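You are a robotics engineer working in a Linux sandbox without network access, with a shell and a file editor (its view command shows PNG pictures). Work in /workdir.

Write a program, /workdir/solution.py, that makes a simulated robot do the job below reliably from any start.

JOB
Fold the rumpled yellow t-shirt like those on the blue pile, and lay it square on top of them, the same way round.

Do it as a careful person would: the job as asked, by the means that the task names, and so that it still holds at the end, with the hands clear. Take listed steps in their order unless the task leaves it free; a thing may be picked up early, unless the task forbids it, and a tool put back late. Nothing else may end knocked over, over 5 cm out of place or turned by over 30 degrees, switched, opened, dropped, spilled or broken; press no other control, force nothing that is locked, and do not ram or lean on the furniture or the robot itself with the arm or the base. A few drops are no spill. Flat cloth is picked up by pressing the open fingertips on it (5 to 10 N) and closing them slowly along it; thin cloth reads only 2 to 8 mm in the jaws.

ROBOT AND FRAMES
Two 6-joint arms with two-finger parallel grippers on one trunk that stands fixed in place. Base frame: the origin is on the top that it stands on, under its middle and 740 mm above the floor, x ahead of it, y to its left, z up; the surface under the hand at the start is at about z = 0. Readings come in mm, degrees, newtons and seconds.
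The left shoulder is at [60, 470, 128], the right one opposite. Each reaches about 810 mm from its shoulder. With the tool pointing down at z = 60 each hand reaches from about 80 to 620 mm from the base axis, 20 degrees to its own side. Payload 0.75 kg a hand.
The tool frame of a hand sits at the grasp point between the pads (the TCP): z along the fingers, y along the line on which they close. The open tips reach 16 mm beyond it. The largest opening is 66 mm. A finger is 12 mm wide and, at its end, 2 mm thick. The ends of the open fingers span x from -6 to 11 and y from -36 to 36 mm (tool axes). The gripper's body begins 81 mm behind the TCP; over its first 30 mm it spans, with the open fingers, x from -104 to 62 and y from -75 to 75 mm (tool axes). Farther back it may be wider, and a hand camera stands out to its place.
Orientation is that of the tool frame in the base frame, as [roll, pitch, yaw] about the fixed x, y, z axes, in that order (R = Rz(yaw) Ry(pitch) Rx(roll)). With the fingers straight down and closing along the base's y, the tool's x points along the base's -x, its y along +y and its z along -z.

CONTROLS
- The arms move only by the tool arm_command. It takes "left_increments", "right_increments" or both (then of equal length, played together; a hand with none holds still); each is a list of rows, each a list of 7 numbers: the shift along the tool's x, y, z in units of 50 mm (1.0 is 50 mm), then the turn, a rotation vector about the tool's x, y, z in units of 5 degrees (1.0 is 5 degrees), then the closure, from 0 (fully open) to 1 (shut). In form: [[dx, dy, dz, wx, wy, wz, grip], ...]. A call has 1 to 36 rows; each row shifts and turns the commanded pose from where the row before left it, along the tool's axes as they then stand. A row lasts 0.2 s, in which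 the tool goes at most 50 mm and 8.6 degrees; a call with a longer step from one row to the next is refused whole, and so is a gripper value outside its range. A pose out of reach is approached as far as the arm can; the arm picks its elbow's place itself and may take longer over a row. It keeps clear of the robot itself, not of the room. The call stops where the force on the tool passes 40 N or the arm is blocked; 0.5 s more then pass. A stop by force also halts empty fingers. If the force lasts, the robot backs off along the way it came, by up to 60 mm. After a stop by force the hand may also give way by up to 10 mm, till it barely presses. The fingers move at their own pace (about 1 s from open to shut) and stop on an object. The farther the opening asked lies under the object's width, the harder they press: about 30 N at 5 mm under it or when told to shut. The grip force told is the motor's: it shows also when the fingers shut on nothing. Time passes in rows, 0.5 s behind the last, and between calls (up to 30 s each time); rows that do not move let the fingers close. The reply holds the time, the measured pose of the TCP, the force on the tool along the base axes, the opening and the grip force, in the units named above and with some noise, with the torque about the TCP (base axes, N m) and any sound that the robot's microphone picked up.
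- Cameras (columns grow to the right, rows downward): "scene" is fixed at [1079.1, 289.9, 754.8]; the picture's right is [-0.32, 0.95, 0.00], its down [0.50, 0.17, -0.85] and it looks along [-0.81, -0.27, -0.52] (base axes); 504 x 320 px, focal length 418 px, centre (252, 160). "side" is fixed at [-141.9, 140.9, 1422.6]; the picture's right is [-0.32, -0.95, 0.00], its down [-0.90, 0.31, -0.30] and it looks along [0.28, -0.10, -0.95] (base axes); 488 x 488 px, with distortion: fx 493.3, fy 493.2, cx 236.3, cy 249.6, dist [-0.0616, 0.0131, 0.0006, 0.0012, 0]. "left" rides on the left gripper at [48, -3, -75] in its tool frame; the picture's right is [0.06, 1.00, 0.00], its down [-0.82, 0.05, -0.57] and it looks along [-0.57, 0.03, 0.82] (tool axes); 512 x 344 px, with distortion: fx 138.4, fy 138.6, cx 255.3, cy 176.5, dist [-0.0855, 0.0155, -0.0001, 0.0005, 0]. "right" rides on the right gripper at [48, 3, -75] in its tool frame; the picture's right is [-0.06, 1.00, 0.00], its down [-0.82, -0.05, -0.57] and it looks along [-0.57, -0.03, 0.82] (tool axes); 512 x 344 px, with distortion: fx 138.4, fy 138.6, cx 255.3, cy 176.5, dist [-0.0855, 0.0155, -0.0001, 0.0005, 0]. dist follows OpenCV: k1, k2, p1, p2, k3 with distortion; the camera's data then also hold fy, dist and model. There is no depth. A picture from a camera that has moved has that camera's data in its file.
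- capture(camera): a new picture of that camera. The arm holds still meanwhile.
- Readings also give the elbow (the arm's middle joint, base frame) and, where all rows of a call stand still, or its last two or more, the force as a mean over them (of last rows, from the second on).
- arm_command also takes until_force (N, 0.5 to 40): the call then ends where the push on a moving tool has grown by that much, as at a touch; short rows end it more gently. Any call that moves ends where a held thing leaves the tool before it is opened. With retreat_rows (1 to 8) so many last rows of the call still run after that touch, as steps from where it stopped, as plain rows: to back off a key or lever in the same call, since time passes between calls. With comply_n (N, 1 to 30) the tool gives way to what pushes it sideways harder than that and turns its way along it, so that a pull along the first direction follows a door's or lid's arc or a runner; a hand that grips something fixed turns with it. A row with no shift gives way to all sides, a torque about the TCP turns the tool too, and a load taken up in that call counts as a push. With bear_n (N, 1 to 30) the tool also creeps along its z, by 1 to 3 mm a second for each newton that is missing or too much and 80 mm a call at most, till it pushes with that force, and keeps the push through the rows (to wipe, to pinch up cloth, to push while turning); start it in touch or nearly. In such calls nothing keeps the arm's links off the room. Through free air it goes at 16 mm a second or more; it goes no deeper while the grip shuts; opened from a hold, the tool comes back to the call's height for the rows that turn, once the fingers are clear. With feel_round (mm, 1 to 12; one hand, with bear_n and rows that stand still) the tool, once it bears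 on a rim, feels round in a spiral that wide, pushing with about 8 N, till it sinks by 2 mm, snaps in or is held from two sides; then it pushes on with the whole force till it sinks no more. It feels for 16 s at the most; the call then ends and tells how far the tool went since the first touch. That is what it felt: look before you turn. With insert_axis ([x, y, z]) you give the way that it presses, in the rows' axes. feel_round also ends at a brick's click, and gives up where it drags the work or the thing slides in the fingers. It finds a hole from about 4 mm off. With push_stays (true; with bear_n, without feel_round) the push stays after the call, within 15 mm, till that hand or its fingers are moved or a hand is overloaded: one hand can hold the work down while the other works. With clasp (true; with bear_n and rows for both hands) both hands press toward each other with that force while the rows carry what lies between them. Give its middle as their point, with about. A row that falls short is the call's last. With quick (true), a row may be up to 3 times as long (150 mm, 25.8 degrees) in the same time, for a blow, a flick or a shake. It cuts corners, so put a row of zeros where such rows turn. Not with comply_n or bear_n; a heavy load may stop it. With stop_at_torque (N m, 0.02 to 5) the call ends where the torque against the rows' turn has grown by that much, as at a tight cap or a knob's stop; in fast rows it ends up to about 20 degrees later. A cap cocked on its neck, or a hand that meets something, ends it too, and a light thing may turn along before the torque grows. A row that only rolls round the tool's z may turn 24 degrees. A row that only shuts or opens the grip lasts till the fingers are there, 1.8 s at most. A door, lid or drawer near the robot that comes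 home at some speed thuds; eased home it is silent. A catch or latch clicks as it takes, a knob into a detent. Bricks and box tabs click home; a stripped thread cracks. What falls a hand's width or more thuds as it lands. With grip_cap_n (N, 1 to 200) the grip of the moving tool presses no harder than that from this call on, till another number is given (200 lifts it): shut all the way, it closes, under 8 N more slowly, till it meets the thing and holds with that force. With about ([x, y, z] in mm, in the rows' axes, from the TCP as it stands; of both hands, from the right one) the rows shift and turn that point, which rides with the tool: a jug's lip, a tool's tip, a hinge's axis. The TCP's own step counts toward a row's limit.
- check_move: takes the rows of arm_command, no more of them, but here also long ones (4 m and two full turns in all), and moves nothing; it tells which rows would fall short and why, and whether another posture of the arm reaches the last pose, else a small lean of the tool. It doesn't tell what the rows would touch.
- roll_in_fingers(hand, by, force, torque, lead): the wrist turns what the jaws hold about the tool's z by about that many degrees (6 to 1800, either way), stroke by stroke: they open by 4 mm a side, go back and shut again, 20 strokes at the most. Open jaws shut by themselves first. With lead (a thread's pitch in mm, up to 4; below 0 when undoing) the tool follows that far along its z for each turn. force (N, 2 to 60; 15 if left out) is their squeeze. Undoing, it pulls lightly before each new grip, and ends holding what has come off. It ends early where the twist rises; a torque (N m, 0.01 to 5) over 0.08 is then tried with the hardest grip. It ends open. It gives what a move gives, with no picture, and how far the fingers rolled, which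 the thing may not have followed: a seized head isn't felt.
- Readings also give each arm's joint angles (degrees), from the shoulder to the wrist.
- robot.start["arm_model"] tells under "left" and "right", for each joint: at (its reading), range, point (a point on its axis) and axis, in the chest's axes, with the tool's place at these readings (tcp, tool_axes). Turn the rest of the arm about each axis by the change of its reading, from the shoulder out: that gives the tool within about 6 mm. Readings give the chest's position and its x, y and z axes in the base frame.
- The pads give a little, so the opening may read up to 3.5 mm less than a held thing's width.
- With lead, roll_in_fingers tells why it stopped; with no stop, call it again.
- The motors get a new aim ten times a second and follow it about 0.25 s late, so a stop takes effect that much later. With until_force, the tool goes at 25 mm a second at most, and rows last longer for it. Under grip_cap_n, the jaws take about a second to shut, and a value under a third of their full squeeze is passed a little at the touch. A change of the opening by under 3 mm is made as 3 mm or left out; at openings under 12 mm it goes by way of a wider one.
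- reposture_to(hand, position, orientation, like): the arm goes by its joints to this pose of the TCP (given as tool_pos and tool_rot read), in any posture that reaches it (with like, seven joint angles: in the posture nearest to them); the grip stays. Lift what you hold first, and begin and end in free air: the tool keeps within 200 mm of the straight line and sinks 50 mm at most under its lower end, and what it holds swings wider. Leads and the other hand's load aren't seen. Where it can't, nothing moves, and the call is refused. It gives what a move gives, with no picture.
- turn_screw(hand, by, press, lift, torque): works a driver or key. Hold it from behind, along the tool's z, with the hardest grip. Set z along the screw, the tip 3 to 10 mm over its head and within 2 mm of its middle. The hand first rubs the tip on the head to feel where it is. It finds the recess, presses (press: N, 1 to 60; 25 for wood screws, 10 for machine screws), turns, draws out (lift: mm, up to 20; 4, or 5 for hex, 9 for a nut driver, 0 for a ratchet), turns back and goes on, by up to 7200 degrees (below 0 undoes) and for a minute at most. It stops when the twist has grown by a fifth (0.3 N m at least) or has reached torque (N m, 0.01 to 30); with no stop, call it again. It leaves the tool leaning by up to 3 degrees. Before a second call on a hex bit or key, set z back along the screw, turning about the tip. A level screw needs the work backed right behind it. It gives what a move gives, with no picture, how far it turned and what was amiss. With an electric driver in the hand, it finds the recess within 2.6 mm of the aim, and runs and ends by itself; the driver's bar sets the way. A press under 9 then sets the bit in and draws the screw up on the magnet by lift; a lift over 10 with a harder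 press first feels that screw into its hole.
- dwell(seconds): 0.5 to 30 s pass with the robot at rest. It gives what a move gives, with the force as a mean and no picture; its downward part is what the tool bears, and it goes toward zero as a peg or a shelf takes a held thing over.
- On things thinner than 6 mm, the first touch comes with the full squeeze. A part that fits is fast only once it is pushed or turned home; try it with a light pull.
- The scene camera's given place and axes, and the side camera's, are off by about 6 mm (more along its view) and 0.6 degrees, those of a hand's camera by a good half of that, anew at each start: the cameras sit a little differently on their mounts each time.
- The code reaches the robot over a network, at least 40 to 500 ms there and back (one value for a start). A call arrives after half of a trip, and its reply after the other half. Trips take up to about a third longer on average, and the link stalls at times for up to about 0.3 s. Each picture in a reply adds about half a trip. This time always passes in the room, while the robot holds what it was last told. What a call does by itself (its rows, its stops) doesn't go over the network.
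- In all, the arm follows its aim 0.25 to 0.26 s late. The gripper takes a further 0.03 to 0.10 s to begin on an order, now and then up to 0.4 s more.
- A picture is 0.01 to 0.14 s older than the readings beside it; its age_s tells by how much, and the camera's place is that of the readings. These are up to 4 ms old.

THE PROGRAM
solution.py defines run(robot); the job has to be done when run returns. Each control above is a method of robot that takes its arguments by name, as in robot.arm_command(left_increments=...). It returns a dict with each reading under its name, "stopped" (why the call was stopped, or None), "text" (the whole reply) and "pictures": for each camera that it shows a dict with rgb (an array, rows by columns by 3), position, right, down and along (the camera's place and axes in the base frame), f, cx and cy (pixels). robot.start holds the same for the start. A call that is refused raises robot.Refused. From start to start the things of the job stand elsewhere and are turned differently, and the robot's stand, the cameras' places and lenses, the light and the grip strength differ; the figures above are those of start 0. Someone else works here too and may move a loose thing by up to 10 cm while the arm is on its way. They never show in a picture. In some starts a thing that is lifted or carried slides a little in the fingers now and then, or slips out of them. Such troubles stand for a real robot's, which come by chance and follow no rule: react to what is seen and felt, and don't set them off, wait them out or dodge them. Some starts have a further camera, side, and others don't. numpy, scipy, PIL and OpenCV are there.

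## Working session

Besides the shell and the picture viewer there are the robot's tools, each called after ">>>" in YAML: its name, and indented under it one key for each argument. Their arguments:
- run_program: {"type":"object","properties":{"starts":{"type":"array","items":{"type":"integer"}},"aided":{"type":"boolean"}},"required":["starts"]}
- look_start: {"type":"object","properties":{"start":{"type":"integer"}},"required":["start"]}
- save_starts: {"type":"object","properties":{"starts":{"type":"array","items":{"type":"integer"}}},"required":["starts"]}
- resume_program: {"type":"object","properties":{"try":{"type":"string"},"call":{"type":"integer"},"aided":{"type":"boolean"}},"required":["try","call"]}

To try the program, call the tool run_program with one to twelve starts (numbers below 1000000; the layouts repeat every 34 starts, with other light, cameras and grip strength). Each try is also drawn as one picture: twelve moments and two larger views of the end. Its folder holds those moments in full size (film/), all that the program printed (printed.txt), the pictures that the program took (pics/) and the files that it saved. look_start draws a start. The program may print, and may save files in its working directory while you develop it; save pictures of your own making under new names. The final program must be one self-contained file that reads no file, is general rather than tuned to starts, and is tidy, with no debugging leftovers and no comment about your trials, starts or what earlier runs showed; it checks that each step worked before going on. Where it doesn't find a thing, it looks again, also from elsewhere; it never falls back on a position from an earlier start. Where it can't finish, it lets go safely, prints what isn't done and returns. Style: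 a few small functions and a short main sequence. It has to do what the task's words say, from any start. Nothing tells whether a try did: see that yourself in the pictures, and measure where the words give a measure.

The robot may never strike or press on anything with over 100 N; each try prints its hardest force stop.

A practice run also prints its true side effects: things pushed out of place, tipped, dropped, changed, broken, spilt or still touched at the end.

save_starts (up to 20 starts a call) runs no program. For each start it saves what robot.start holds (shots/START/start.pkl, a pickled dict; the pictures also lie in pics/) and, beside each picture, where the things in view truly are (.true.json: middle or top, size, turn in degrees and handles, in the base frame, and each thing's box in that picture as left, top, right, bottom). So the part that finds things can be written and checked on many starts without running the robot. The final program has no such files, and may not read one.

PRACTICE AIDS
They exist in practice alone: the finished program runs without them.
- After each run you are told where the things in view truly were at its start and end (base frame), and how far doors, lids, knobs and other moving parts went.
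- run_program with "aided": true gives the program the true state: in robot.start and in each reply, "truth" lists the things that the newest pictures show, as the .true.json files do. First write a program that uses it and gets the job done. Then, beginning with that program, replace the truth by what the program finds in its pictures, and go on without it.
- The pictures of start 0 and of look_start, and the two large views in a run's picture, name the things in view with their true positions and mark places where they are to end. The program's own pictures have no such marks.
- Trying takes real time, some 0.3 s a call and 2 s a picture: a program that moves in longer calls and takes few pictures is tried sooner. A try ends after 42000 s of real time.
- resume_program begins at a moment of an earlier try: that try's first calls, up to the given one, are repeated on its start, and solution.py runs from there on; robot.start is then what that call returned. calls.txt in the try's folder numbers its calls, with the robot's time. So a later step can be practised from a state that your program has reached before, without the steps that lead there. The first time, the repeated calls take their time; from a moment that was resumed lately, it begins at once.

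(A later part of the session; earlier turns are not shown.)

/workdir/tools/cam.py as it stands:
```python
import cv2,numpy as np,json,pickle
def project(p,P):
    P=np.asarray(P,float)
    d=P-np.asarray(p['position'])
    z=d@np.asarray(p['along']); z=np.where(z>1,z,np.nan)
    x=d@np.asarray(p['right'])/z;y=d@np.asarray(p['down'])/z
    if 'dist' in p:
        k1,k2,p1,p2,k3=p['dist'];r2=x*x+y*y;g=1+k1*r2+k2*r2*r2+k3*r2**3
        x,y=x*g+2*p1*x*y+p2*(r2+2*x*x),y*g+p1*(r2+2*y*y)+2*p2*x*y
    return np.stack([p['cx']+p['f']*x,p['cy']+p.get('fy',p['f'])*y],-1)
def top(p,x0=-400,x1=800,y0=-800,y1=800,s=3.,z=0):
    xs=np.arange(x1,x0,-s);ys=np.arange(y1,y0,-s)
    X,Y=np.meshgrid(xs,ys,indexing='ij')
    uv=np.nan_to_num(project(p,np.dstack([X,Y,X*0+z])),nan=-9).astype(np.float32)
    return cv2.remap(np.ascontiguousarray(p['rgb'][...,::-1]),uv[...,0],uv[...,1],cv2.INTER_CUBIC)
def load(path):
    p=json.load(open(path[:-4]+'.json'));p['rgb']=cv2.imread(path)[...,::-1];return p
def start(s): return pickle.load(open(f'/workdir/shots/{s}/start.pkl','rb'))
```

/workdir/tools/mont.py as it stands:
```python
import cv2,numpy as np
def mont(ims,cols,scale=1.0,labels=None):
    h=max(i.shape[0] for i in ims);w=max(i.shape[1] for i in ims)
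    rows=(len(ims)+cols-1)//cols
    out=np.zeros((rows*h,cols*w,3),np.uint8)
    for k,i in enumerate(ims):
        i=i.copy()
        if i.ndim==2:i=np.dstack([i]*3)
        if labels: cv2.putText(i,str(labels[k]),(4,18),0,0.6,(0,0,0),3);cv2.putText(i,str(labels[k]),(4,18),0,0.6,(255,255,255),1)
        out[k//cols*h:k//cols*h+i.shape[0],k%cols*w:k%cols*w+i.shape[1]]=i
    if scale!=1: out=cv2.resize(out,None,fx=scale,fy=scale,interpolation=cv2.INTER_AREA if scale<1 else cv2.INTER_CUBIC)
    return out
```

View /workdir/runs/003_start6/film.png

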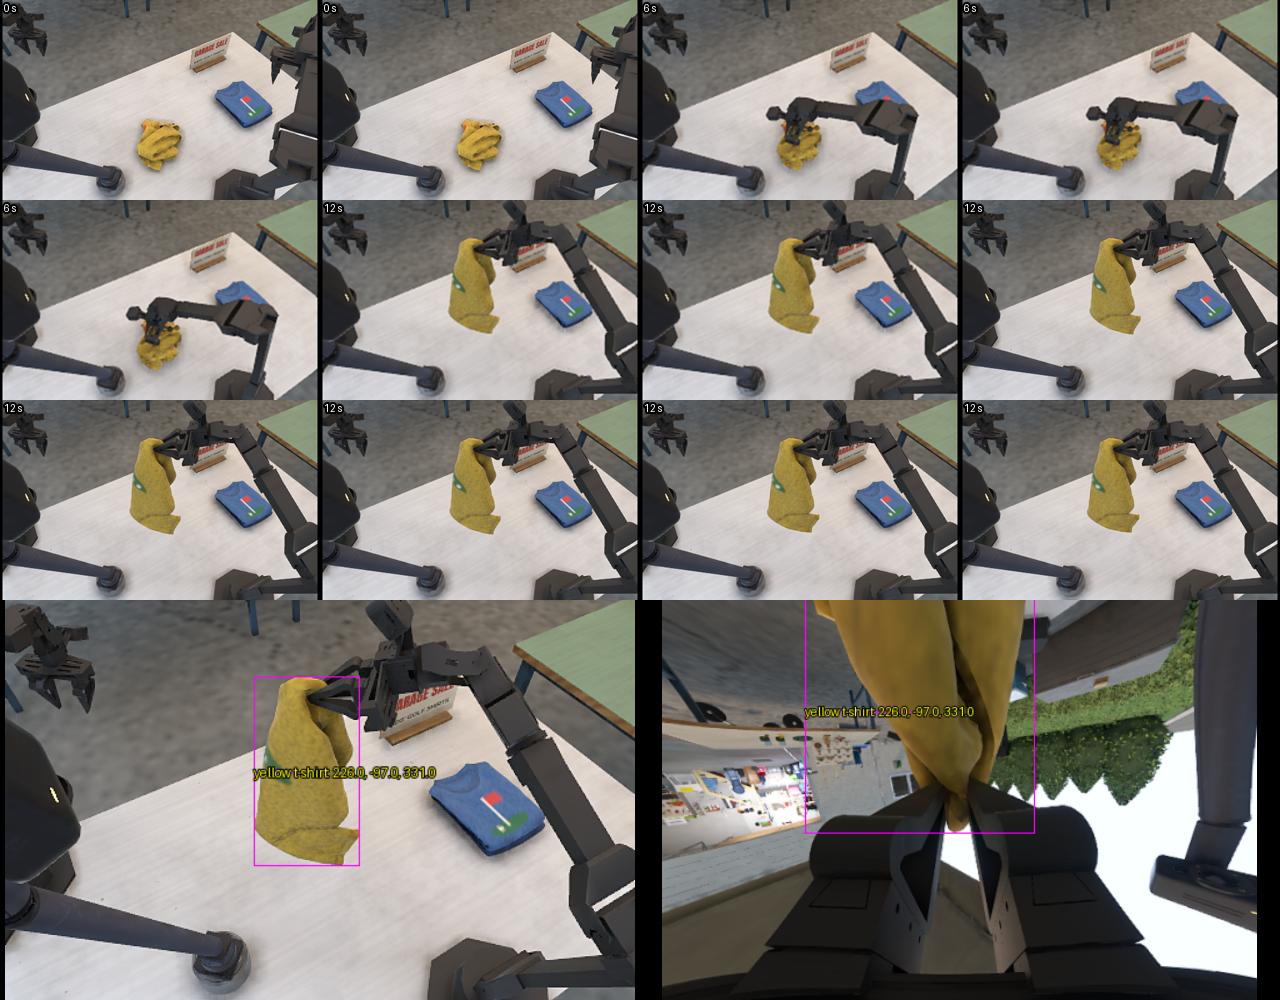

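```bash
cd /workdir; cat > solution.py <<'E'
import time, os, numpy as np
from scipy.spatial.transform import Rotation as Rot
def pose(r,h):
    return np.array(r[h+'_tool_pos']),Rot.from_euler('xyz',r[h+'_tool_rot'],degrees=True)
def rows(p,R,q,Q,g,step=45):
    w=(R.inv()*Q).as_rotvec(degrees=True)
    n=int(max(1,np.ceil(np.linalg.norm(q-p)/step),np.ceil(np.linalg.norm(w)/8)))
    out=[]
    for i in range(n):
        Ri=R*Rot.from_rotvec(w*i/n,degrees=True)
        out.append(list(Ri.inv().apply((q-p)/n)/50)+list(w/n/5)+[g])
    return out
def run(robot):
    r=robot.start
    print(time.time(),os.getcwd(),[m for m in dir(robot) if not m.startswith('_')])
    t0=time.time()
    C={h:pose(r,h) for h in ('left','right')}
    tr=[x for x in r['truth'] if 'blue' in x['name']]
    pile=np.array(tr[0]['centre'])
    h='left' if pile[1]>0 else 'right'; s=1 if h=='left' else -1
    def go(q,Q,g=0,step=45,**k):
        nonlocal r
        q=np.array(q,float)
        r=robot.arm_command(**{h+'_increments':rows(*C[h],q,Q,g,step)},**k)
        C[h]=(q,Q)
        p,R=pose(r,h)
        print(round(time.time()-t0,1),r['t'],'cmd',q,'err',(p-q).round(1),(R*Q.inv()).as_rotvec(degrees=True).round(1),'F',r[h+'_wrist_force'],r['stopped'],r[h+'_joint angles'])
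    def D(az,tilt=0,roll=0):
        return Rot.from_euler('z',az,degrees=True)*Rot.from_euler('y',-tilt,degrees=True)*Rot.from_euler('z',roll,degrees=True)*Rot.from_euler('xyz',[180,0,180],degrees=True)
    for k in range(2):
      for q in [(300,s*300,300),(400,s*200,300),(400,s*200,200),(300,s*300,200),(300,s*300,210),(300,s*300,220),(300,s*300,210)]:
        go(q,D(-s*40))
    for z in (350,200,110):
        az=np.degrees(np.arctan2(pile[1]-s*470,pile[0]-60))
        go([pile[0],pile[1],z],D(az)); robot.capture(camera=h)
    robot.capture(camera='side');robot.capture(camera='scene')
    q=np.array([420,s*120,0.]) if abs(pile[0])>300 else np.array([400,s*200,0.])
    az=np.degrees(np.arctan2(q[1]-s*470,q[0]-60))
    go(q+[0,0,150],D(az))
    for z in (40,30,24,20,16,12,8,4,0,-4,-8,-12):
        go(q+[0,0,z],D(az))
    robot.capture(camera='side');robot.capture(camera='scene');robot.capture(camera=h)
    go(q+[0,0,40],D(az))
    go(q+[0,0,0],D(az),until_force=3)
    print(r['text'])
    for k in range(2):
        r=robot.arm_command(**{h+'_increments':[[0,0,0,0,0,0,0]]*3},bear_n=7);print(r['t'],pose(r,h)[0],r[h+'_wrist_force'],r['stopped'])
    r=robot.arm_command(**{h+'_increments':[[0,0,0,0,0,0,g] for g in (.2,.4,.6,.8,1,1)]},bear_n=7);print(r['text'])
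    robot.capture(camera=h)
    r=robot.arm_command(**{h+'_increments':[[0,0,-1,0,0,0,1]]});print(r['t'],pose(r,h)[0],r[h+'_wrist_force'],r['stopped'])
    print(time.time())
E
```

```text
(no output)
```

>>> run_program:
  starts: [0,3,6,8,12,14]
  aided: true

```text
start 0: the program ran to its end; ended at 41 s after 45 calls; force stops 0; side effects: none; picture: runs/004_start0/film.png
truly, at the start (base frame, mm): yellow t-shirt middle [85.0, -151.0, 28.0], its own corners (two of the hem, then the upper outer ends) [[40.0, -199.0, 2.0], [131.0, -213.0, 2.0], [169.0, -199.0, 1.0], [-8.0, -152.0, 1.0]], the middle of its top edge [149.0, -72.0, 2.0], 20% lying open; folded blue t-shirt middle [414.0, -370.0, 31.0], turned -44.0 degrees; folded blue t-shirt middle [420.0, -377.0, 10.0], turned -46.0 degrees
truly, at the end (base frame, mm): yellow t-shirt middle [85.0, -151.0, 28.0], its own corners (two of the hem, then the upper outer ends) [[40.0, -199.0, 2.0], [131.0, -213.0, 2.0], [169.0, -199.0, 1.0], [-8.0, -152.0, 1.0]], the middle of its top edge [149.0, -72.0, 2.0], 20% lying open; sale sign middle [658.0, -191.0, 71.0], turned -45.0 degrees; folded blue t-shirt middle [414.0, -370.0, 31.0], turned -44.0 degrees; folded blue t-shirt middle [420.0, -377.0, 10.0], turned -46.0 degrees
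.3, 66.5, -0.3]
30.9 31.3 cmd [ 420. -120.  -12.] err [ 1.5  1.2 28.4] [ 0.1 -0.6  0.5] F [-9.9, -10.1, 36.3] None [44.3, 36.5, 0.0, 76.6, -0.3, 66.5, -0.4]
34.1 32.7 cmd [ 420. -120.   40.] err [ -2.9  -4.6 -17.7] [-1.9  1.2  0.2] F [0.5, -0.3, -3.4] None [44.3, 36.5, 0.0, 75.5, -0.5, 70.3, 0.0]
35.7 34.7 cmd [ 420. -120.    0.] err [ 1.9  0.6 16.8] [-0.4 -0.3  0.2] F [1.8, 2.5, 2.6] stopped in row 1 (right hand): the force on the tool changed by as much as was asked; the commanded pose now lies on the row's line, as far along as the tool got [44.3, 36.8, 0.0, 75.9, -0.5, 67.3, 0.0]
t: 34.7
left_tool_pos: [394.7, 468.2, 201.8]
left_tool_rot: [180.0, -1.1, 179.3]
left_wrist_force: [-0.2, 0.3, 0.4]
left_torque: [0.01, 0.04, 0.03]
left_gripper_width: 66.0
left_grip_force: 0.1
left_joint angles: [0.3, -3.7, 0.0, 99.4, 0.0, 85.5, -0.4]
left_elbow: [100.0, 469.8, 431.0]
right_tool_pos: [421.9, -119.4, 16.8]
right_tool_rot: [-179.5, 0.0, -135.6]
right_wrist_force: [1.8, 2.5, 2.6]
right_torque: [0.12, 0.17, 0.02]
right_gripper_width: 66.0
right_grip_force: 0.0
right_joint angles: [44.3, 36.8, 0.0, 75.9, -0.5, 67.3, 0.0]
right_elbow: [222.8, -311.0, 333.1]
right joints allow a turn about the tool's z of: [170.0, -170.0]
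chest position: [0.1, -0.0, 128.0]
chest axes: [[1.0, 0.0, 0.0001], [0.0, 1.0, 0.0], [-0.0001, 0.0, 1.0]]
stopped in row 1 (right hand): the force on the tool changed by as much as was asked; the commanded pose now lies on the row's line, as far along as the tool got
36.0 [ 422.  -119.3   16.8] [-1.1, -1.4, 8.6] None
37.2 [ 422.  -119.3   16.8] [-1.5, -0.5, 11.6] None
t: 40.0
left_tool_pos: [394.7, 468.1, 201.8]
left_tool_rot: [180.0, -1.1, 179.3]
left_wrist_force: [-0.1, 0.7, 0.2]
left_mean force: [0.54, -0.08, 0.24]
left_torque: [0.03, 0.04, 0.01]
left_gripper_width: 66.0
left_grip_force: 0.0
left_joint angles: [0.3, -3.7, 0.0, 99.4, 0.0, 85.5, -0.4]
left_elbow: [100.0, 469.8, 431.0]
right_tool_pos: [418.6, -113.1, 16.6]
right_tool_rot: [-179.9, 0.6, -135.2]
right_wrist_force: [-4.9, -1.7, 5.9]
right_mean force: [-3.76, -1.42, 7.11]
right_torque: [0.01, 0.12, -0.01]
right_gripper_width: 0.0
right_grip_force: 21.2
right_joint angles: [44.9, 36.8, 0.0, 76.0, -0.1, 66.6, 0.0]
right_elbow: [220.8, -310.3, 333.0]
right joints allow a turn about the tool's z of: [170.0, -170.0]
chest position: [0.1, -0.0, 128.0]
chest axes: [[1.0, 0.0, 0.0001], [0.0, 1.0, 0.0], [-0.0001, 0.0, 1.0]]
40.8 [ 417.5 -118.4   45.3] [-0.7, -0.2, -2.5] None
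1798891998.1397035

start 3: the program ran to its end; ended at 63 s after 45 calls; force stops 1, the hardest at 45 N; side effects: none; picture: runs/004_start3/film.png
truly, at the start (base frame, mm): yellow t-shirt middle [141.0, -199.0, 28.0], its own corners (two of the hem, then the upper outer ends) [[197.0, -234.0, 2.0], [194.0, -142.0, 2.0], [173.0, -107.0, 1.0], [160.0, -290.0, 1.0]], the middle of its top edge [52.0, -151.0, 2.0], 21% lying open; folded blue t-shirt middle [119.0, 205.0, 31.0], turned 91.0 degrees
truly, at the end (base frame, mm): yellow t-shirt middle [141.0, -199.0, 28.0], its own corners (two of the hem, then the upper outer ends) [[197.0, -234.0, 2.0], [194.0, -142.0, 2.0], [173.0, -107.0, 1.0], [160.0, -290.0, 1.0]], the middle of its top edge [52.0, -151.0, 2.0], 21% lying open; folded blue t-shirt middle [120.0, 213.0, 10.0], turned 89.0 degrees; folded blue t-shirt middle [119.0, 205.0, 31.0], turned 91.0 degrees
 200.  -8.] err [ 1.7 -1.9 25.3] [ 0.2 -0.8 -0.9] F [-0.1, 0.3, 1.5] stopped in row 1 (left hand): the force on the tool passed its limit at 45 N (the readings are from after the stop); the commanded pose is now the measured one [38.8, 24.8, 0.0, 97.1, -0.7, 57.7, -0.3]
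44.2 48.3 cmd [400. 200. -12.] err [ 1.8 -1.8 29.3] [ 0.2 -0.8 -0.9] F [-3.9, 3.1, 6.0] None [38.8, 24.8, 0.0, 97.1, -0.7, 57.6, -0.3]
49.5 52.0 cmd [400. 200.  40.] err [-2.5  2.  15.2] [ 1.   0.2 -0.9] F [-0.3, 1.4, -2.5] None [38.8, 21.2, 0.0, 94.7, -0.7, 65.0, -0.3]
51.5 54.6 cmd [400. 200.   0.] err [ 3.1 -2.8 30.4] [-0.2 -1.2 -0.9] F [0.7, 0.5, 2.0] None [38.8, 23.5, 0.0, 96.3, -0.7, 59.2, -0.3]
t: 54.6
left_tool_pos: [403.1, 197.2, 30.4]
left_tool_rot: [179.4, 1.1, 140.6]
left_wrist_force: [0.7, 0.5, 2.0]
left_torque: [-0.01, 0.04, -0.05]
left_gripper_width: 66.0
left_grip_force: 0.1
left_joint angles: [38.8, 23.5, 0.0, 96.3, -0.7, 59.2, -0.3]
left_elbow: [196.0, 360.9, 378.9]
right_tool_pos: [308.4, -373.3, 267.2]
right_tool_rot: [-179.6, -0.8, -179.9]
right_wrist_force: [-1.4, -1.2, -0.1]
right_torque: [-0.02, -0.03, -0.02]
right_gripper_width: 66.0
right_grip_force: 0.0
right_joint angles: [21.3, -16.5, 0.0, 100.0, 0.0, 97.5, 21.2]
right_elbow: [33.9, -480.2, 433.0]
left joints allow a turn about the tool's z of: [170.0, -170.0]
chest position: [-0.0, -0.1, 128.0]
chest axes: [[1.0, 0.0, 0.0], [0.0, 1.0, 0.0], [0.0, 0.0, 1.0]]
stops so far: 1, the hardest at 45 N
56.2 [403.5 197.1  21.8] [0.6, -0.6, 2.8] None
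57.8 [403.3 196.9  17.1] [-0.5, 0.4, 14.4] None
t: 61.0
left_tool_pos: [391.7, 183.7, 16.4]
left_tool_rot: [-179.7, 1.3, 139.5]
left_wrist_force: [-3.5, -3.4, 9.5]
left_mean force: [-3.59, -3.3, 8.56]
left_torque: [0.03, 0.31, 0.14]
left_gripper_width: 0.0
left_grip_force: 16.5
left_joint angles: [40.7, 24.7, 0.0, 97.4, 0.3, 56.7, 0.0]
left_elbow: [196.0, 352.9, 375.9]
right_tool_pos: [308.4, -373.3, 267.2]
right_tool_rot: [-179.6, -0.8, -179.9]
right_wrist_force: [0.1, -0.1, -1.0]
right_mean force: [-1.1, -0.28, -0.95]
right_torque: [-0.04, 0.01, -0.02]
right_gripper_width: 66.0
right_grip_force: 0.1
right_joint angles: [21.3, -16.5, 0.0, 100.0, 0.0, 97.5, 21.2]
right_elbow: [33.9, -480.2, 433.0]
left joints allow a turn about the tool's z of: [170.0, -170.0]
chest position: [-0.0, -0.1, 128.0]
chest axes: [[1.0, 0.0, 0.0001], [0.0, 1.0, 0.0001], [-0.0001, -0.0001, 1.0]]
stops so far: 1, the hardest at 45 N
63.0 [396.3 200.8  49.8] [-0.6, -0.6, -2.8] None
1798892015.4591024

start 6: the program ran to its end; ended at 42 s after 45 calls; force stops 1, the hardest at 45 N; side effects: none; picture: runs/004_start6/film.png
truly, at the start (base frame, mm): yellow t-shirt middle [201.0, -123.0, 28.0], its own corners (two of the hem, then the upper outer ends) [[152.0, -166.0, 2.0], [241.0, -189.0, 2.0], [281.0, -178.0, 1.0], [108.0, -116.0, 1.0]], the middle of its top edge [272.0, -49.0, 2.0], 20% lying open; folded blue t-shirt middle [485.0, -441.0, 31.0], turned -44.0 degrees; folded blue t-shirt middle [491.0, -447.0, 10.0], turned -46.0 degrees
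truly, at the end (base frame, mm): yellow t-shirt middle [201.0, -123.0, 28.0], its own corners (two of the hem, then the upper outer ends) [[152.0, -166.0, 2.0], [241.0, -189.0, 2.0], [281.0, -178.0, 1.0], [108.0, -116.0, 1.0]], the middle of its top edge [272.0, -49.0, 2.0], 20% lying open; folded blue t-shirt middle [485.0, -441.0, 31.0], turned -44.0 degrees; folded blue t-shirt middle [491.0, -447.0, 10.0], turned -46.0 degrees; sale sign middle [728.0, -261.0, 71.0], turned -45.0 degrees
r the stop); the commanded pose is now the measured one [44.8, 35.9, 0.0, 77.6, -0.9, 66.1, 1.0]
34.7 34.2 cmd [ 420. -120.   40.] err [-5.3 -2.3 16.4] [-1.1 -0.1 -0.2] F [0.2, 0.8, -3.0] None [44.8, 32.9, 0.0, 74.7, -0.9, 73.1, 1.0]
35.7 35.5 cmd [ 420. -120.    0.] err [-3.9 -1.1 56.1] [-0.7 -0.6 -0.2] F [-1.0, -1.0, -0.1] stopped in row 1 (right hand): the force on the tool changed by as much as was asked; the commanded pose now lies on the row's line, as far along as the tool got [44.8, 32.9, 0.0, 74.8, -0.9, 72.4, 1.0]
t: 35.5
left_tool_pos: [393.8, 469.0, 201.5]
left_tool_rot: [-179.9, -1.3, 179.6]
left_wrist_force: [0.3, -0.4, 0.0]
left_torque: [0.06, 0.02, 0.03]
left_gripper_width: 65.9
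left_grip_force: 0.0
left_joint angles: [0.1, -3.7, 0.0, 99.5, 0.1, 85.5, -0.3]
left_elbow: [100.0, 469.9, 431.1]
right_tool_pos: [416.1, -121.1, 56.1]
right_tool_rot: [-179.1, -0.1, -136.0]
right_wrist_force: [-1.0, -1.0, -0.1]
right_torque: [0.02, -0.03, 0.02]
right_gripper_width: 65.9
right_grip_force: 0.0
right_joint angles: [44.8, 32.9, 0.0, 74.8, -0.9, 72.4, 1.0]
right_elbow: [210.9, -320.0, 347.1]
right joints allow a turn about the tool's z of: [170.0, -170.0]
chest position: [-0.0, -0.2, 127.9]
chest axes: [[1.0, 0.0, 0.0], [0.0, 1.0, 0.0], [0.0, 0.0, 1.0]]
stops so far: 1, the hardest at 45 N
stopped in row 1 (right hand): the force on the tool changed by as much as was asked; the commanded pose now lies on the row's line, as far along as the tool got
36.7 [ 418.2 -119.    54.1] [0.2, 0.9, 1.9] None
37.9 [ 418.5 -118.8   45.9] [1.2, 0.6, 2.3] None
t: 40.7
left_tool_pos: [393.8, 469.0, 201.5]
left_tool_rot: [-179.9, -1.3, 179.6]
left_wrist_force: [1.3, -0.3, -0.2]
left_mean force: [0.94, -0.24, 0.21]
left_torque: [0.04, -0.01, 0.03]
left_gripper_width: 65.9
left_grip_force: 0.0
left_joint angles: [0.1, -3.7, 0.0, 99.5, 0.1, 85.5, -0.3]
left_elbow: [100.0, 469.9, 431.1]
right_tool_pos: [418.2, -117.7, 28.9]
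right_tool_rot: [-179.3, 1.2, -135.9]
right_wrist_force: [-0.2, 1.2, 2.2]
right_mean force: [0.38, 0.84, 2.01]
right_torque: [-0.06, 0.07, -0.03]
right_gripper_width: 0.0
right_grip_force: 26.1
right_joint angles: [44.8, 34.8, 0.0, 77.1, -0.8, 66.9, 1.0]
right_elbow: [215.9, -315.1, 339.9]
right joints allow a turn about the tool's z of: [170.0, -170.0]
chest position: [-0.0, -0.2, 127.9]
chest axes: [[1.0, 0.0, 0.0], [0.0, 1.0, 0.0], [0.0, 0.0, 1.0]]
stops so far: 1, the hardest at 45 N
41.7 [ 414.  -122.5   60.4] [1.1, 0.4, -2.9] None
1798891997.666673

start 8: the program ran to its end; ended at 53 s after 45 calls; force stops 1, the hardest at 48 N; side effects: none; picture: runs/004_start8/film.png
truly, at the start (base frame, mm): yellow t-shirt middle [236.0, 33.0, 28.0], its own corners (two of the hem, then the upper outer ends) [[262.0, -27.0, 2.0], [311.0, 50.0, 2.0], [313.0, 91.0, 1.0], [200.0, -53.0, 1.0]], the middle of its top edge [188.0, 123.0, 2.0], 20% lying open; folded blue t-shirt middle [512.0, 414.0, 31.0], turned 46.0 degrees; folded blue t-shirt middle [518.0, 420.0, 10.0], turned 44.0 degrees
truly, at the end (base frame, mm): yellow t-shirt middle [236.0, 33.0, 28.0], its own corners (two of the hem, then the upper outer ends) [[262.0, -27.0, 2.0], [311.0, 50.0, 2.0], [313.0, 91.0, 1.0], [200.0, -53.0, 1.0]], the middle of its top edge [188.0, 123.0, 2.0], 20% lying open; folded blue t-shirt middle [512.0, 414.0, 31.0], turned 46.0 degrees; folded blue t-shirt middle [518.0, 420.0, 10.0], turned 44.0 degrees
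-12.] err [-30.6  -8.1  27.9] [-0.7 -1.3 -2.5] F [-4.0, 2.9, 8.6] None [47.6, 32.8, 0.0, 83.4, -0.5, 62.4, 1.2]
43.1 43.5 cmd [420. 120.  40.] err [-33.7  -5.4   8. ] [ 0.2 -0.5 -2.4] F [0.9, 0.5, -2.9] None [47.6, 30.3, 0.0, 81.2, -0.5, 68.5, 1.1]
44.3 45.2 cmd [420. 120.   0.] err [-30.9  -8.2  47.3] [-0.7 -1.3 -2.4] F [-1.1, 1.4, 0.0] stopped in row 1 (left hand): the force on the tool changed by as much as was asked; the commanded pose now lies on the row's line, as far along as the tool got [47.6, 30.3, 0.0, 81.3, -0.5, 67.1, 1.1]
t: 45.2
left_tool_pos: [389.1, 111.8, 47.3]
left_tool_rot: [179.6, 1.4, 133.4]
left_wrist_force: [-1.1, 1.4, 0.0]
left_torque: [-0.01, -0.09, -0.02]
left_gripper_width: 66.0
left_grip_force: 0.0
left_joint angles: [47.6, 30.3, 0.0, 81.3, -0.5, 67.1, 1.1]
left_elbow: [196.9, 320.2, 357.1]
right_tool_pos: [393.9, -470.7, 201.6]
right_tool_rot: [-179.8, -1.2, -179.8]
right_wrist_force: [0.2, -0.4, -0.2]
right_torque: [0.03, -0.01, -0.02]
right_gripper_width: 66.0
right_grip_force: 0.0
right_joint angles: [0.0, -3.8, 0.0, 99.5, -0.2, 85.5, -0.2]
right_elbow: [99.9, -470.1, 430.9]
left joints allow a turn about the tool's z of: [170.0, -170.0]
chest position: [-0.0, -0.1, 128.0]
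chest axes: [[1.0, 0.0, 0.0], [0.0, 1.0, 0.0], [0.0, 0.0, 1.0]]
stops so far: 1, the hardest at 48 N
stopped in row 1 (left hand): the force on the tool changed by as much as was asked; the commanded pose now lies on the row's line, as far along as the tool got
46.6 [390.7 110.   45.4] [0.7, -0.4, 3.5] None
48.1 [391.2 109.3  36.6] [0.7, -1.0, 2.3] None
t: 50.9
left_tool_pos: [391.6, 108.9, 21.0]
left_tool_rot: [179.6, 2.1, 133.4]
left_wrist_force: [1.3, -0.3, 1.3]
left_mean force: [0.09, 0.38, 1.76]
left_torque: [0.03, 0.1, -0.05]
left_gripper_width: 0.0
left_grip_force: 25.1
left_joint angles: [47.6, 32.6, 0.0, 82.7, -0.5, 62.7, 1.1]
left_elbow: [203.2, 314.1, 349.1]
right_tool_pos: [393.9, -470.7, 201.6]
right_tool_rot: [-179.8, -1.2, -179.8]
right_wrist_force: [0.4, -1.2, 0.1]
right_mean force: [0.65, -0.07, 0.16]
right_torque: [0.05, 0.0, -0.02]
right_gripper_width: 66.0
right_grip_force: 0.1
right_joint angles: [0.0, -3.8, 0.0, 99.5, -0.2, 85.5, -0.2]
right_elbow: [99.9, -470.1, 430.9]
left joints allow a turn about the tool's z of: [170.0, -170.0]
chest position: [-0.0, -0.1, 128.0]
chest axes: [[1.0, 0.0, 0.0], [0.0, 1.0, 0.0], [0.0, 0.0, 1.0]]
stops so far: 1, the hardest at 48 N
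52.4 [386.7 114.6  51. ] [-0.4, 0.5, -2.7] None
1798892005.1133633

start 12: the program ran to its end; ended at 52 s after 45 calls; force stops 1, the hardest at 46 N; side effects: none; picture: runs/004_start12/film.png
truly, at the start (base frame, mm): yellow t-shirt middle [222.0, -189.0, 28.0], its own corners (two of the hem, then the upper outer ends) [[282.0, -216.0, 2.0], [266.0, -126.0, 2.0], [240.0, -94.0, 1.0], [254.0, -277.0, 1.0]], the middle of its top edge [127.0, -155.0, 2.0], 20% lying open; folded blue t-shirt middle [219.0, 205.0, 31.0], turned 91.0 degrees; folded blue t-shirt middle [220.0, 213.0, 10.0], turned 89.0 degrees
truly, at the end (base frame, mm): yellow t-shirt middle [222.0, -189.0, 28.0], its own corners (two of the hem, then the upper outer ends) [[282.0, -216.0, 2.0], [266.0, -126.0, 2.0], [240.0, -94.0, 1.0], [254.0, -277.0, 1.0]], the middle of its top edge [127.0, -155.0, 2.0], 20% lying open; folded blue t-shirt middle [220.0, 213.0, 10.0], turned 89.0 degrees; folded blue t-shirt middle [219.0, 205.0, 31.0], turned 91.0 degrees
]
38.0 38.8 cmd [400. 200.  -8.] err [ 2.  -2.1 27.4] [-0.  -1.  -0.5] F [0.8, 0.4, 4.4] stopped in row 1 (left hand): the force on the tool passed its limit at 46 N (the readings are from after the stop); the commanded pose is now the measured one [38.8, 24.5, 0.0, 97.1, -0.7, 57.6, 0.0]
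39.0 39.8 cmd [400. 200. -12.] err [ 2.  -2.1 31.3] [-0.  -1.  -0.6] F [-0.3, 1.1, 8.8] None [38.8, 24.5, 0.0, 97.1, -0.7, 57.6, 0.0]
43.1 42.3 cmd [400. 200.  40.] err [-0.8  1.  17.1] [ 0.6 -0.2 -0.4] F [-0.1, 0.1, -3.9] None [38.7, 21.0, 0.0, 94.7, -0.7, 64.5, 0.1]
44.9 44.7 cmd [400. 200.   0.] err [ 4.  -3.1 32.7] [-0.4 -1.5 -0.5] F [0.7, -1.0, 1.6] None [38.7, 23.2, 0.0, 96.3, -0.7, 59.1, 0.0]
t: 44.7
left_tool_pos: [404.0, 196.9, 32.7]
left_tool_rot: [179.4, 1.4, 141.0]
left_wrist_force: [0.7, -1.0, 1.6]
left_torque: [0.03, 0.09, -0.06]
left_gripper_width: 66.1
left_grip_force: 0.0
left_joint angles: [38.7, 23.2, 0.0, 96.3, -0.7, 59.1, 0.0]
left_elbow: [195.1, 362.0, 379.9]
right_tool_pos: [290.6, -360.2, 318.2]
right_tool_rot: [-179.7, -0.9, -180.0]
right_wrist_force: [0.6, 0.7, 0.2]
right_torque: [-0.07, 0.01, 0.04]
right_gripper_width: 66.1
right_grip_force: 0.1
right_joint angles: [25.4, -16.6, 0.0, 90.1, 0.1, 107.5, 25.3]
right_elbow: [34.0, -481.9, 432.9]
left joints allow a turn about the tool's z of: [170.0, -170.0]
chest position: [-0.1, -0.0, 127.9]
chest axes: [[1.0, 0.0, 0.0], [0.0, 1.0, 0.0], [0.0, 0.0, 1.0]]
stops so far: 1, the hardest at 46 N
46.1 [403.8 196.6  24. ] [0.5, -0.8, 1.7] None
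47.5 [404.2 196.1  19.3] [-2.2, 2.2, 12.6] None
t: 50.5
left_tool_pos: [392.7, 182.1, 17.9]
left_tool_rot: [-179.6, 1.8, 139.7]
left_wrist_force: [-3.6, -5.9, 8.0]
left_mean force: [-3.22, -3.94, 8.02]
left_torque: [-0.01, 0.22, 0.02]
left_gripper_width: 0.0
left_grip_force: 24.2
left_joint angles: [40.7, 24.7, 0.0, 97.2, 0.5, 56.4, 0.2]
left_elbow: [196.0, 352.9, 376.0]
right_tool_pos: [290.6, -360.2, 318.2]
right_tool_rot: [-179.7, -0.9, -180.0]
right_wrist_force: [0.5, 0.3, 0.5]
right_mean force: [0.16, 0.37, 0.44]
right_torque: [-0.04, 0.03, -0.03]
right_gripper_width: 66.1
right_grip_force: 0.0
right_joint angles: [25.4, -16.6, 0.0, 90.1, 0.1, 107.5, 25.3]
right_elbow: [34.0, -481.9, 432.9]
left joints allow a turn about the tool's z of: [170.0, -170.0]
chest position: [-0.1, -0.0, 127.9]
chest axes: [[1.0, 0.0, 0.0001], [0.0, 1.0, 0.0], [-0.0001, 0.0, 1.0]]
stops so far: 1, the hardest at 46 N
52.0 [396.8 200.2  49.9] [-0.6, 0.7, -2.5] None
1798892008.240417

start 14: the program ran to its end; ended at 42 s after 45 calls; force stops 1, the hardest at 45 N; side effects: none; picture: runs/004_start14/film.png
truly, at the start (base frame, mm): yellow t-shirt middle [230.0, 131.0, 28.0], its own corners (two of the hem, then the upper outer ends) [[238.0, 66.0, 2.0], [307.0, 127.0, 2.0], [320.0, 166.0, 1.0], [172.0, 58.0, 1.0]], the middle of its top edge [209.0, 231.0, 2.0], 21% lying open; folded blue t-shirt middle [512.0, 414.0, 31.0], turned 46.0 degrees; folded blue t-shirt middle [518.0, 420.0, 10.0], turned 44.0 degrees; sale sign middle [332.0, 658.0, 71.0], turned 45.0 degrees
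truly, at the end (base frame, mm): yellow t-shirt middle [230.0, 131.0, 28.0], its own corners (two of the hem, then the upper outer ends) [[238.0, 66.0, 2.0], [307.0, 127.0, 2.0], [320.0, 166.0, 1.0], [172.0, 58.0, 1.0]], the middle of its top edge [209.0, 231.0, 2.0], 21% lying open; folded blue t-shirt middle [512.0, 414.0, 31.0], turned 46.0 degrees; folded blue t-shirt middle [518.0, 420.0, 10.0], turned 44.0 degrees
.] err [-28.4  -7.4  28.3] [-0.8 -1.2 -3.4] F [-3.9, 6.1, 11.5] None [47.3, 33.0, 0.0, 83.0, -0.3, 62.8, -0.3]
35.8 34.6 cmd [420. 120.  40.] err [-30.5  -4.1   7.8] [ 0.4 -0.2 -3.4] F [1.0, -0.6, -2.8] None [47.3, 30.7, 0.0, 80.5, -0.5, 69.0, -0.3]
36.9 35.9 cmd [420. 120.   0.] err [-29.   -6.7  47.1] [-0.4 -0.8 -3.4] F [0.8, -0.8, -0.4] stopped in row 1 (left hand): the force on the tool changed by as much as was asked; the commanded pose now lies on the row's line, as far along as the tool got [47.3, 30.7, 0.0, 80.6, -0.3, 68.0, -0.3]
t: 35.9
left_tool_pos: [391.0, 113.3, 47.1]
left_tool_rot: [179.7, 0.8, 132.4]
left_wrist_force: [0.8, -0.8, -0.4]
left_torque: [-0.03, 0.08, 0.0]
left_gripper_width: 66.0
left_grip_force: 0.0
left_joint angles: [47.3, 30.7, 0.0, 80.6, -0.3, 68.0, -0.3]
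left_elbow: [199.0, 320.1, 355.8]
right_tool_pos: [394.8, -469.2, 201.9]
right_tool_rot: [-180.0, -1.1, -179.5]
right_wrist_force: [-1.6, 0.6, -0.1]
right_torque: [-0.04, -0.06, 0.0]
right_gripper_width: 66.0
right_grip_force: 0.1
right_joint angles: [0.1, -3.7, 0.0, 99.4, 0.0, 85.5, -0.4]
right_elbow: [99.9, -469.9, 431.0]
left joints allow a turn about the tool's z of: [170.0, -170.0]
chest position: [0.0, -0.0, 127.8]
chest axes: [[1.0, 0.0, 0.0], [0.0, 1.0, 0.0], [0.0, 0.0, 1.0]]
stops so far: 1, the hardest at 45 N
stopped in row 1 (left hand): the force on the tool changed by as much as was asked; the commanded pose now lies on the row's line, as far along as the tool got
37.1 [392.9 111.7  44.7] [1.1, -1.0, 1.2] None
38.3 [393.2 111.2  36.8] [1.2, -1.4, 1.8] None
t: 41.1
left_tool_pos: [393.7, 110.8, 19.9]
left_tool_rot: [179.6, 2.1, 132.3]
left_wrist_force: [0.7, -0.4, 1.8]
left_mean force: [0.42, -0.5, 2.03]
left_torque: [0.01, 0.09, 0.01]
left_gripper_width: 0.0
left_grip_force: 21.9
left_joint angles: [47.3, 32.7, 0.0, 82.8, -0.4, 62.4, -0.3]
left_elbow: [203.9, 313.9, 347.9]
right_tool_pos: [394.8, -469.2, 201.9]
right_tool_rot: [-180.0, -1.1, -179.5]
right_wrist_force: [-1.7, 0.2, -0.8]
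right_mean force: [-2.2, 0.22, -0.8]
right_torque: [-0.03, -0.03, -0.03]
right_gripper_width: 66.0
right_grip_force: 0.0
right_joint angles: [0.1, -3.7, 0.0, 99.4, 0.0, 85.5, -0.4]
right_elbow: [99.9, -469.9, 431.0]
left joints allow a turn about the tool's z of: [170.0, -170.0]
chest position: [0.0, -0.0, 127.8]
chest axes: [[1.0, 0.0, 0.0], [0.0, 1.0, 0.0], [0.0, 0.0, 1.0]]
stops so far: 1, the hardest at 45 N
42.0 [388.8 116.1  51.9] [0.5, 0.2, -3.3] None
1798891995.6416607
```

```bash
cd /workdir; ls runs; for d in runs/*; do head -1 $d/printed.txt | cut -c1-300; tail -1 $d/printed.txt| cut -c1-100; done; cat runs/*_start8/printed.txt | grep -v "^left_j\|chest\|elbow"
```

```text
003_start6
004_start0
004_start12
004_start14
004_start3
004_start6
004_start8
== over 2.3 []
{'stopped': None, 'text': 'right hand would fall short: row 2 (row 2: the arm is stretched; short by
1798891955.4607947 /workdir/runs/004_start0 ['Refused', 'start']
1798891998.1397035
1798891955.3813386 /workdir/runs/004_start12 ['Refused', 'start']
1798892008.240417
1798891952.8352711 /workdir/runs/004_start14 ['Refused', 'start']
1798891995.6416607
1798891955.613842 /workdir/runs/004_start3 ['Refused', 'start']
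1798892015.4591024
1798891955.8697915 /workdir/runs/004_start6 ['Refused', 'start']
1798891997.666673
1798891953.987955 /workdir/runs/004_start8 ['Refused', 'start']
1798892005.1133633
1798891953.987955 /workdir/runs/004_start8 ['Refused', 'start']
1.6 1.7 cmd [300. 300. 300.] err [-0.3 -1.2  3.2] [-0.3 -0.3  0.2] F [-0.9, -1.7, 2.7] None [35.5, -11.0, 0.0, 87.7, 0.0, 102.9, -4.3]
2.8 3.4 cmd [400. 200. 300.] err [0.2 3.2 0.3] [ 0.4  0.5 -0.1] F [-6.5, 4.4, -5.3] None [38.1, 19.1, 0.0, 49.8, 0.0, 111.7, -2.1]
3.9 4.8 cmd [400. 200. 200.] err [ 3.2 -1.6 -5.5] [ 0.6  0.9 -0.1] F [7.3, -4.8, 1.9] None [38.3, 16.3, 0.0, 74.6, 0.0, 90.2, -1.8]
5.0 6.4 cmd [300. 300. 200.] err [ 2.4 -4.1  0.4] [0.2 0.2 0.1] F [3.8, -4.1, 1.8] None [35.7, -10.9, 0.0, 107.4, 0.0, 83.9, -4.2]
6.1 7.5 cmd [300. 300. 210.] err [-1.3 -0.8 -4.6] [0.7 1.  0.1] F [-0.9, 0.0, -3.1] None [35.6, -11.4, 0.0, 106.9, 0.0, 85.7, -4.4]
7.0 8.5 cmd [300. 300. 220.] err [-1.1 -1.1 -5.7] [0.7 1.  0.1] F [0.4, -0.8, -2.8] None [35.6, -11.5, 0.0, 105.3, 0.0, 87.4, -4.4]
7.8 9.5 cmd [300. 300. 210.] err [ 0.4 -1.8  0.5] [0.1 0.3 0.1] F [3.2, -3.4, 1.8] None [35.6, -11.6, 0.0, 106.1, 0.0, 85.9, -4.4]
8.9 10.7 cmd [300. 300. 300.] err [-2.8  0.8 -4. ] [0.1 0.2 0.1] F [-3.6, 1.2, -4.8] None [35.5, -11.4, 0.0, 89.6, 0.0, 102.1, -4.5]
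10.3 12.3 cmd [400. 200. 300.] err [-0.9  2.7 -0.6] [ 0.4  0.5 -0.1] F [-5.2, 5.8, -5.9] None [38.2, 18.8, 0.0, 50.5, 0.0, 111.3, -1.9]
11.6 13.8 cmd [400. 200. 200.] err [ 2.7  0.2 -4. ] [0.6 0.9 0. ] F [8.1, -4.6, 1.2] None [38.2, 16.0, 0.0, 74.8, 0.0, 90.3, -1.9]
12.8 15.4 cmd [300. 300. 200.] err [ 0.5 -3.8  2.3] [0.2 0.2 0.1] F [2.7, -2.9, 2.2] None [35.8, -11.3, 0.0, 107.4, 0.0, 84.2, -4.1]
13.6 16.4 cmd [300. 300. 210.] err [-2.8  0.4 -4.5] [0.6 0.9 0.1] F [-0.6, 0.1, -3.5] None [35.5, -11.8, 0.0, 107.3, 0.0, 85.7, -4.4]
14.4 17.4 cmd [300. 300. 220.] err [-2.1 -0.4 -4.2] [0.6 0.8 0.1] F [-1.2, 1.3, -4.1] None [35.6, -11.8, 0.0, 105.3, 0.0, 87.6, -4.4]
15.4 18.4 cmd [300. 300. 210.] err [-0.1 -1.6  1.1] [0.1 0.2 0.1] F [2.8, -3.5, 2.5] None [35.5, -11.8, 0.0, 106.2, 0.0, 85.9, -4.4]
17.3 20.7 cmd [512. 414. 350.] err [-18.4 -10.4 -10.4] [-0.4 -0.4 -3.1] F [-6.2, 0.0, -4.7] None [8.6, 28.0, 0.0, 26.4, 0.4, 125.3, -1.4]
19.9 22.8 cmd [512. 414. 200.] err [-18.7 -10.2 -20.3] [-0.3  0.9 -2.7] F [8.1, -1.6, 0.2] None [8.5, 16.5, 0.0, 77.2, 0.4, 87.3, -1.4]
22.1 24.5 cmd [512. 414. 110.] err [-18.8 -12.   -7.3] [-0.5 -0.4 -2.8] F [1.4, 0.6, 2.0] None [8.7, 18.4, 0.0, 89.4, 0.4, 71.8, -1.3]
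26.5 28.1 cmd [420. 120. 150.] err [-34.1  -5.4 -15.3] [ 0.2  0.1 -2.6] F [-5.5, 5.4, -2.4] None [47.5, 26.1, 0.0, 71.0, -0.1, 83.2, 0.7]
27.5 29.5 cmd [420. 120.  40.] err [-30.5  -8.5 -10.8] [-0.2 -0.4 -2.6] F [0.3, -1.1, 1.3] None [47.5, 32.4, 0.0, 81.4, -0.2, 65.9, 0.7]
28.4 30.5 cmd [420. 120.  30.] err [-30.9  -7.9 -10.8] [-0.3 -0.4 -2.6] F [0.4, 0.1, 2.1] None [47.5, 33.0, 0.0, 82.3, -0.2, 64.2, 0.7]
29.2 31.6 cmd [420. 120.  24.] err [-30.5  -8.   -8. ] [-0.2 -0.5 -2.6] F [0.9, -0.5, 6.5] None [47.5, 33.3, 0.0, 82.4, -0.2, 63.7, 0.7]
30.5 32.6 cmd [420. 120.  20.] err [-30.5  -7.9  -4.1] [-0.4 -0.6 -2.6] F [-0.2, -0.1, 13.8] None [47.5, 33.2, 0.0, 82.7, -0.2, 63.5, 0.7]
31.6 33.6 cmd [420. 120.  16.] err [-30.5  -7.9   0. ] [-0.4 -0.6 -2.6] F [-3.8, 3.1, 18.5] None [47.5, 33.2, 0.0, 82.7, -0.3, 63.4, 0.7]
32.6 34.6 cmd [420. 120.  12.] err [-30.6  -7.8   4. ] [-0.6 -0.9 -2.6] F [-5.2, 2.6, 20.9] None [47.5, 33.0, 0.0, 83.1, -0.3, 62.9, 0.7]
33.6 35.7 cmd [420. 120.   8.] err [-30.6  -7.7   8. ] [-0.6 -1.1 -2.6] F [-6.3, 4.5, 26.7] None [47.5, 32.9, 0.0, 83.2, -0.3, 62.7, 0.8]
34.6 36.7 cmd [420. 120.   4.] err [-30.6  -7.7  12. ] [-0.6 -1.2 -2.6] F [-8.4, 7.0, 32.5] None [47.5, 32.8, 0.0, 83.3, -0.4, 62.6, 0.9]
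35.9 37.7 cmd [420. 120.   0.] err [-30.6  -7.7  15.9] [-0.6 -1.2 -2.6] F [-10.6, 8.2, 37.9] None [47.6, 32.8, 0.0, 83.4, -0.5, 62.5, 1.0]
37.0 38.8 cmd [420. 120.  -4.] err [-30.6  -8.   19.8] [-0.6 -1.3 -2.5] F [0.5, -2.1, 3.2] stopped in row 1 (left hand): the force on the tool passed its limit at 48 N (the readings are from after the stop); the commanded pose is now the measured one [47.6, 32.8, 0.0, 83.4, -0.5, 62.5, 1.2]
38.0 39.9 cmd [420. 120.  -8.] err [-30.6  -8.   23.9] [-0.7 -1.3 -2.5] F [-3.8, 3.6, 5.5] None [47.6, 32.8, 0.0, 83.4, -0.5, 62.4, 1.2]
38.9 40.9 cmd [420. 120. -12.] err [-30.6  -8.1  27.9] [-0.7 -1.3 -2.5] F [-4.0, 2.9, 8.6] None [47.6, 32.8, 0.0, 83.4, -0.5, 62.4, 1.2]
43.1 43.5 cmd [420. 120.  40.] err [-33.7  -5.4   8. ] [ 0.2 -0.5 -2.4] F [0.9, 0.5, -2.9] None [47.6, 30.3, 0.0, 81.2, -0.5, 68.5, 1.1]
44.3 45.2 cmd [420. 120.   0.] err [-30.9  -8.2  47.3] [-0.7 -1.3 -2.4] F [-1.1, 1.4, 0.0] stopped in row 1 (left hand): the force on the tool changed by as much as was asked; the commanded pose now lies on the row's line, as far along as the tool got [47.6, 30.3, 0.0, 81.3, -0.5, 67.1, 1.1]
t: 45.2
left_tool_pos: [389.1, 111.8, 47.3]
left_tool_rot: [179.6, 1.4, 133.4]
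left_wrist_force: [-1.1, 1.4, 0.0]
left_torque: [-0.01, -0.09, -0.02]
left_gripper_width: 66.0
left_grip_force: 0.0
right_tool_pos: [393.9, -470.7, 201.6]
right_tool_rot: [-179.8, -1.2, -179.8]
right_wrist_force: [0.2, -0.4, -0.2]
right_torque: [0.03, -0.01, -0.02]
right_gripper_width: 66.0
right_grip_force: 0.0
right_joint angles: [0.0, -3.8, 0.0, 99.5, -0.2, 85.5, -0.2]
left joints allow a turn about the tool's z of: [170.0, -170.0]
stops so far: 1, the hardest at 48 N
stopped in row 1 (left hand): the force on the tool changed by as much as was asked; the commanded pose now lies on the row's line, as far along as the tool got
46.6 [390.7 110.   45.4] [0.7, -0.4, 3.5] None
48.1 [391.2 109.3  36.6] [0.7, -1.0, 2.3] None
t: 50.9
left_tool_pos: [391.6, 108.9, 21.0]
left_tool_rot: [179.6, 2.1, 133.4]
left_wrist_force: [1.3, -0.3, 1.3]
left_mean force: [0.09, 0.38, 1.76]
left_torque: [0.03, 0.1, -0.05]
left_gripper_width: 0.0
left_grip_force: 25.1
right_tool_pos: [393.9, -470.7, 201.6]
right_tool_rot: [-179.8, -1.2, -179.8]
right_wrist_force: [0.4, -1.2, 0.1]
right_mean force: [0.65, -0.07, 0.16]
right_torque: [0.05, 0.0, -0.02]
right_gripper_width: 66.0
right_grip_force: 0.1
right_joint angles: [0.0, -3.8, 0.0, 99.5, -0.2, 85.5, -0.2]
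left joints allow a turn about the tool's z of: [170.0, -170.0]
stops so far: 1, the hardest at 48 N
52.4 [386.7 114.6  51. ] [-0.4, 0.5, -2.7] None
1798892005.1133633
```

```bash
cd /workdir; ls runs/004_start0/pics | grep png; python3 -c "
import sys,glob;sys.path.insert(0,'tools')
from cam import *
from mont import mont
P={0:(414,-370,-44),6:(485,-441,-44),12:(219,205,91),14:(512,414,46)}
S=[]
for s,(x,y,a) in P.items():
    fs=[f for f in sorted(glob.glob(f'runs/004_start{s}/pics/*.png')) if '/000' not in f and ('left' in f or 'right' in f)]
    for f in fs[:3]:
        p=load(f);im=np.ascontiguousarray(p['rgb'][...,::-1])
        c,sn=np.cos(np.radians(a)),np.sin(np.radians(a))
        R=np.array([[c,-sn],[sn,c]])
        C=np.array([[-1,-1],[1,-1],[1,1],[-1,1],[-1,-1]])*[94.5,114.5]
        C=np.concatenate([np.linspace(C[i],C[i+1],10) for i in range(4)])@R.T+[x,y]
        uv=project(p,np.c_[C,np.full(len(C),38)])
        cv2.polylines(im,[np.nan_to_num(uv*16).astype(np.int32)],True,(0,0,255),1,cv2.LINE_AA,4)
        S.append(im)
cv2.imwrite('view/a.png',mont(S,3))
"
```

```text
000_left.png
000_right.png
000_scene.png
000_side.png
019_right.png
021_right.png
023_right.png
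024_side.png
025_scene.png
041_side.png
042_scene.png
043_right.png
050_right.png
```

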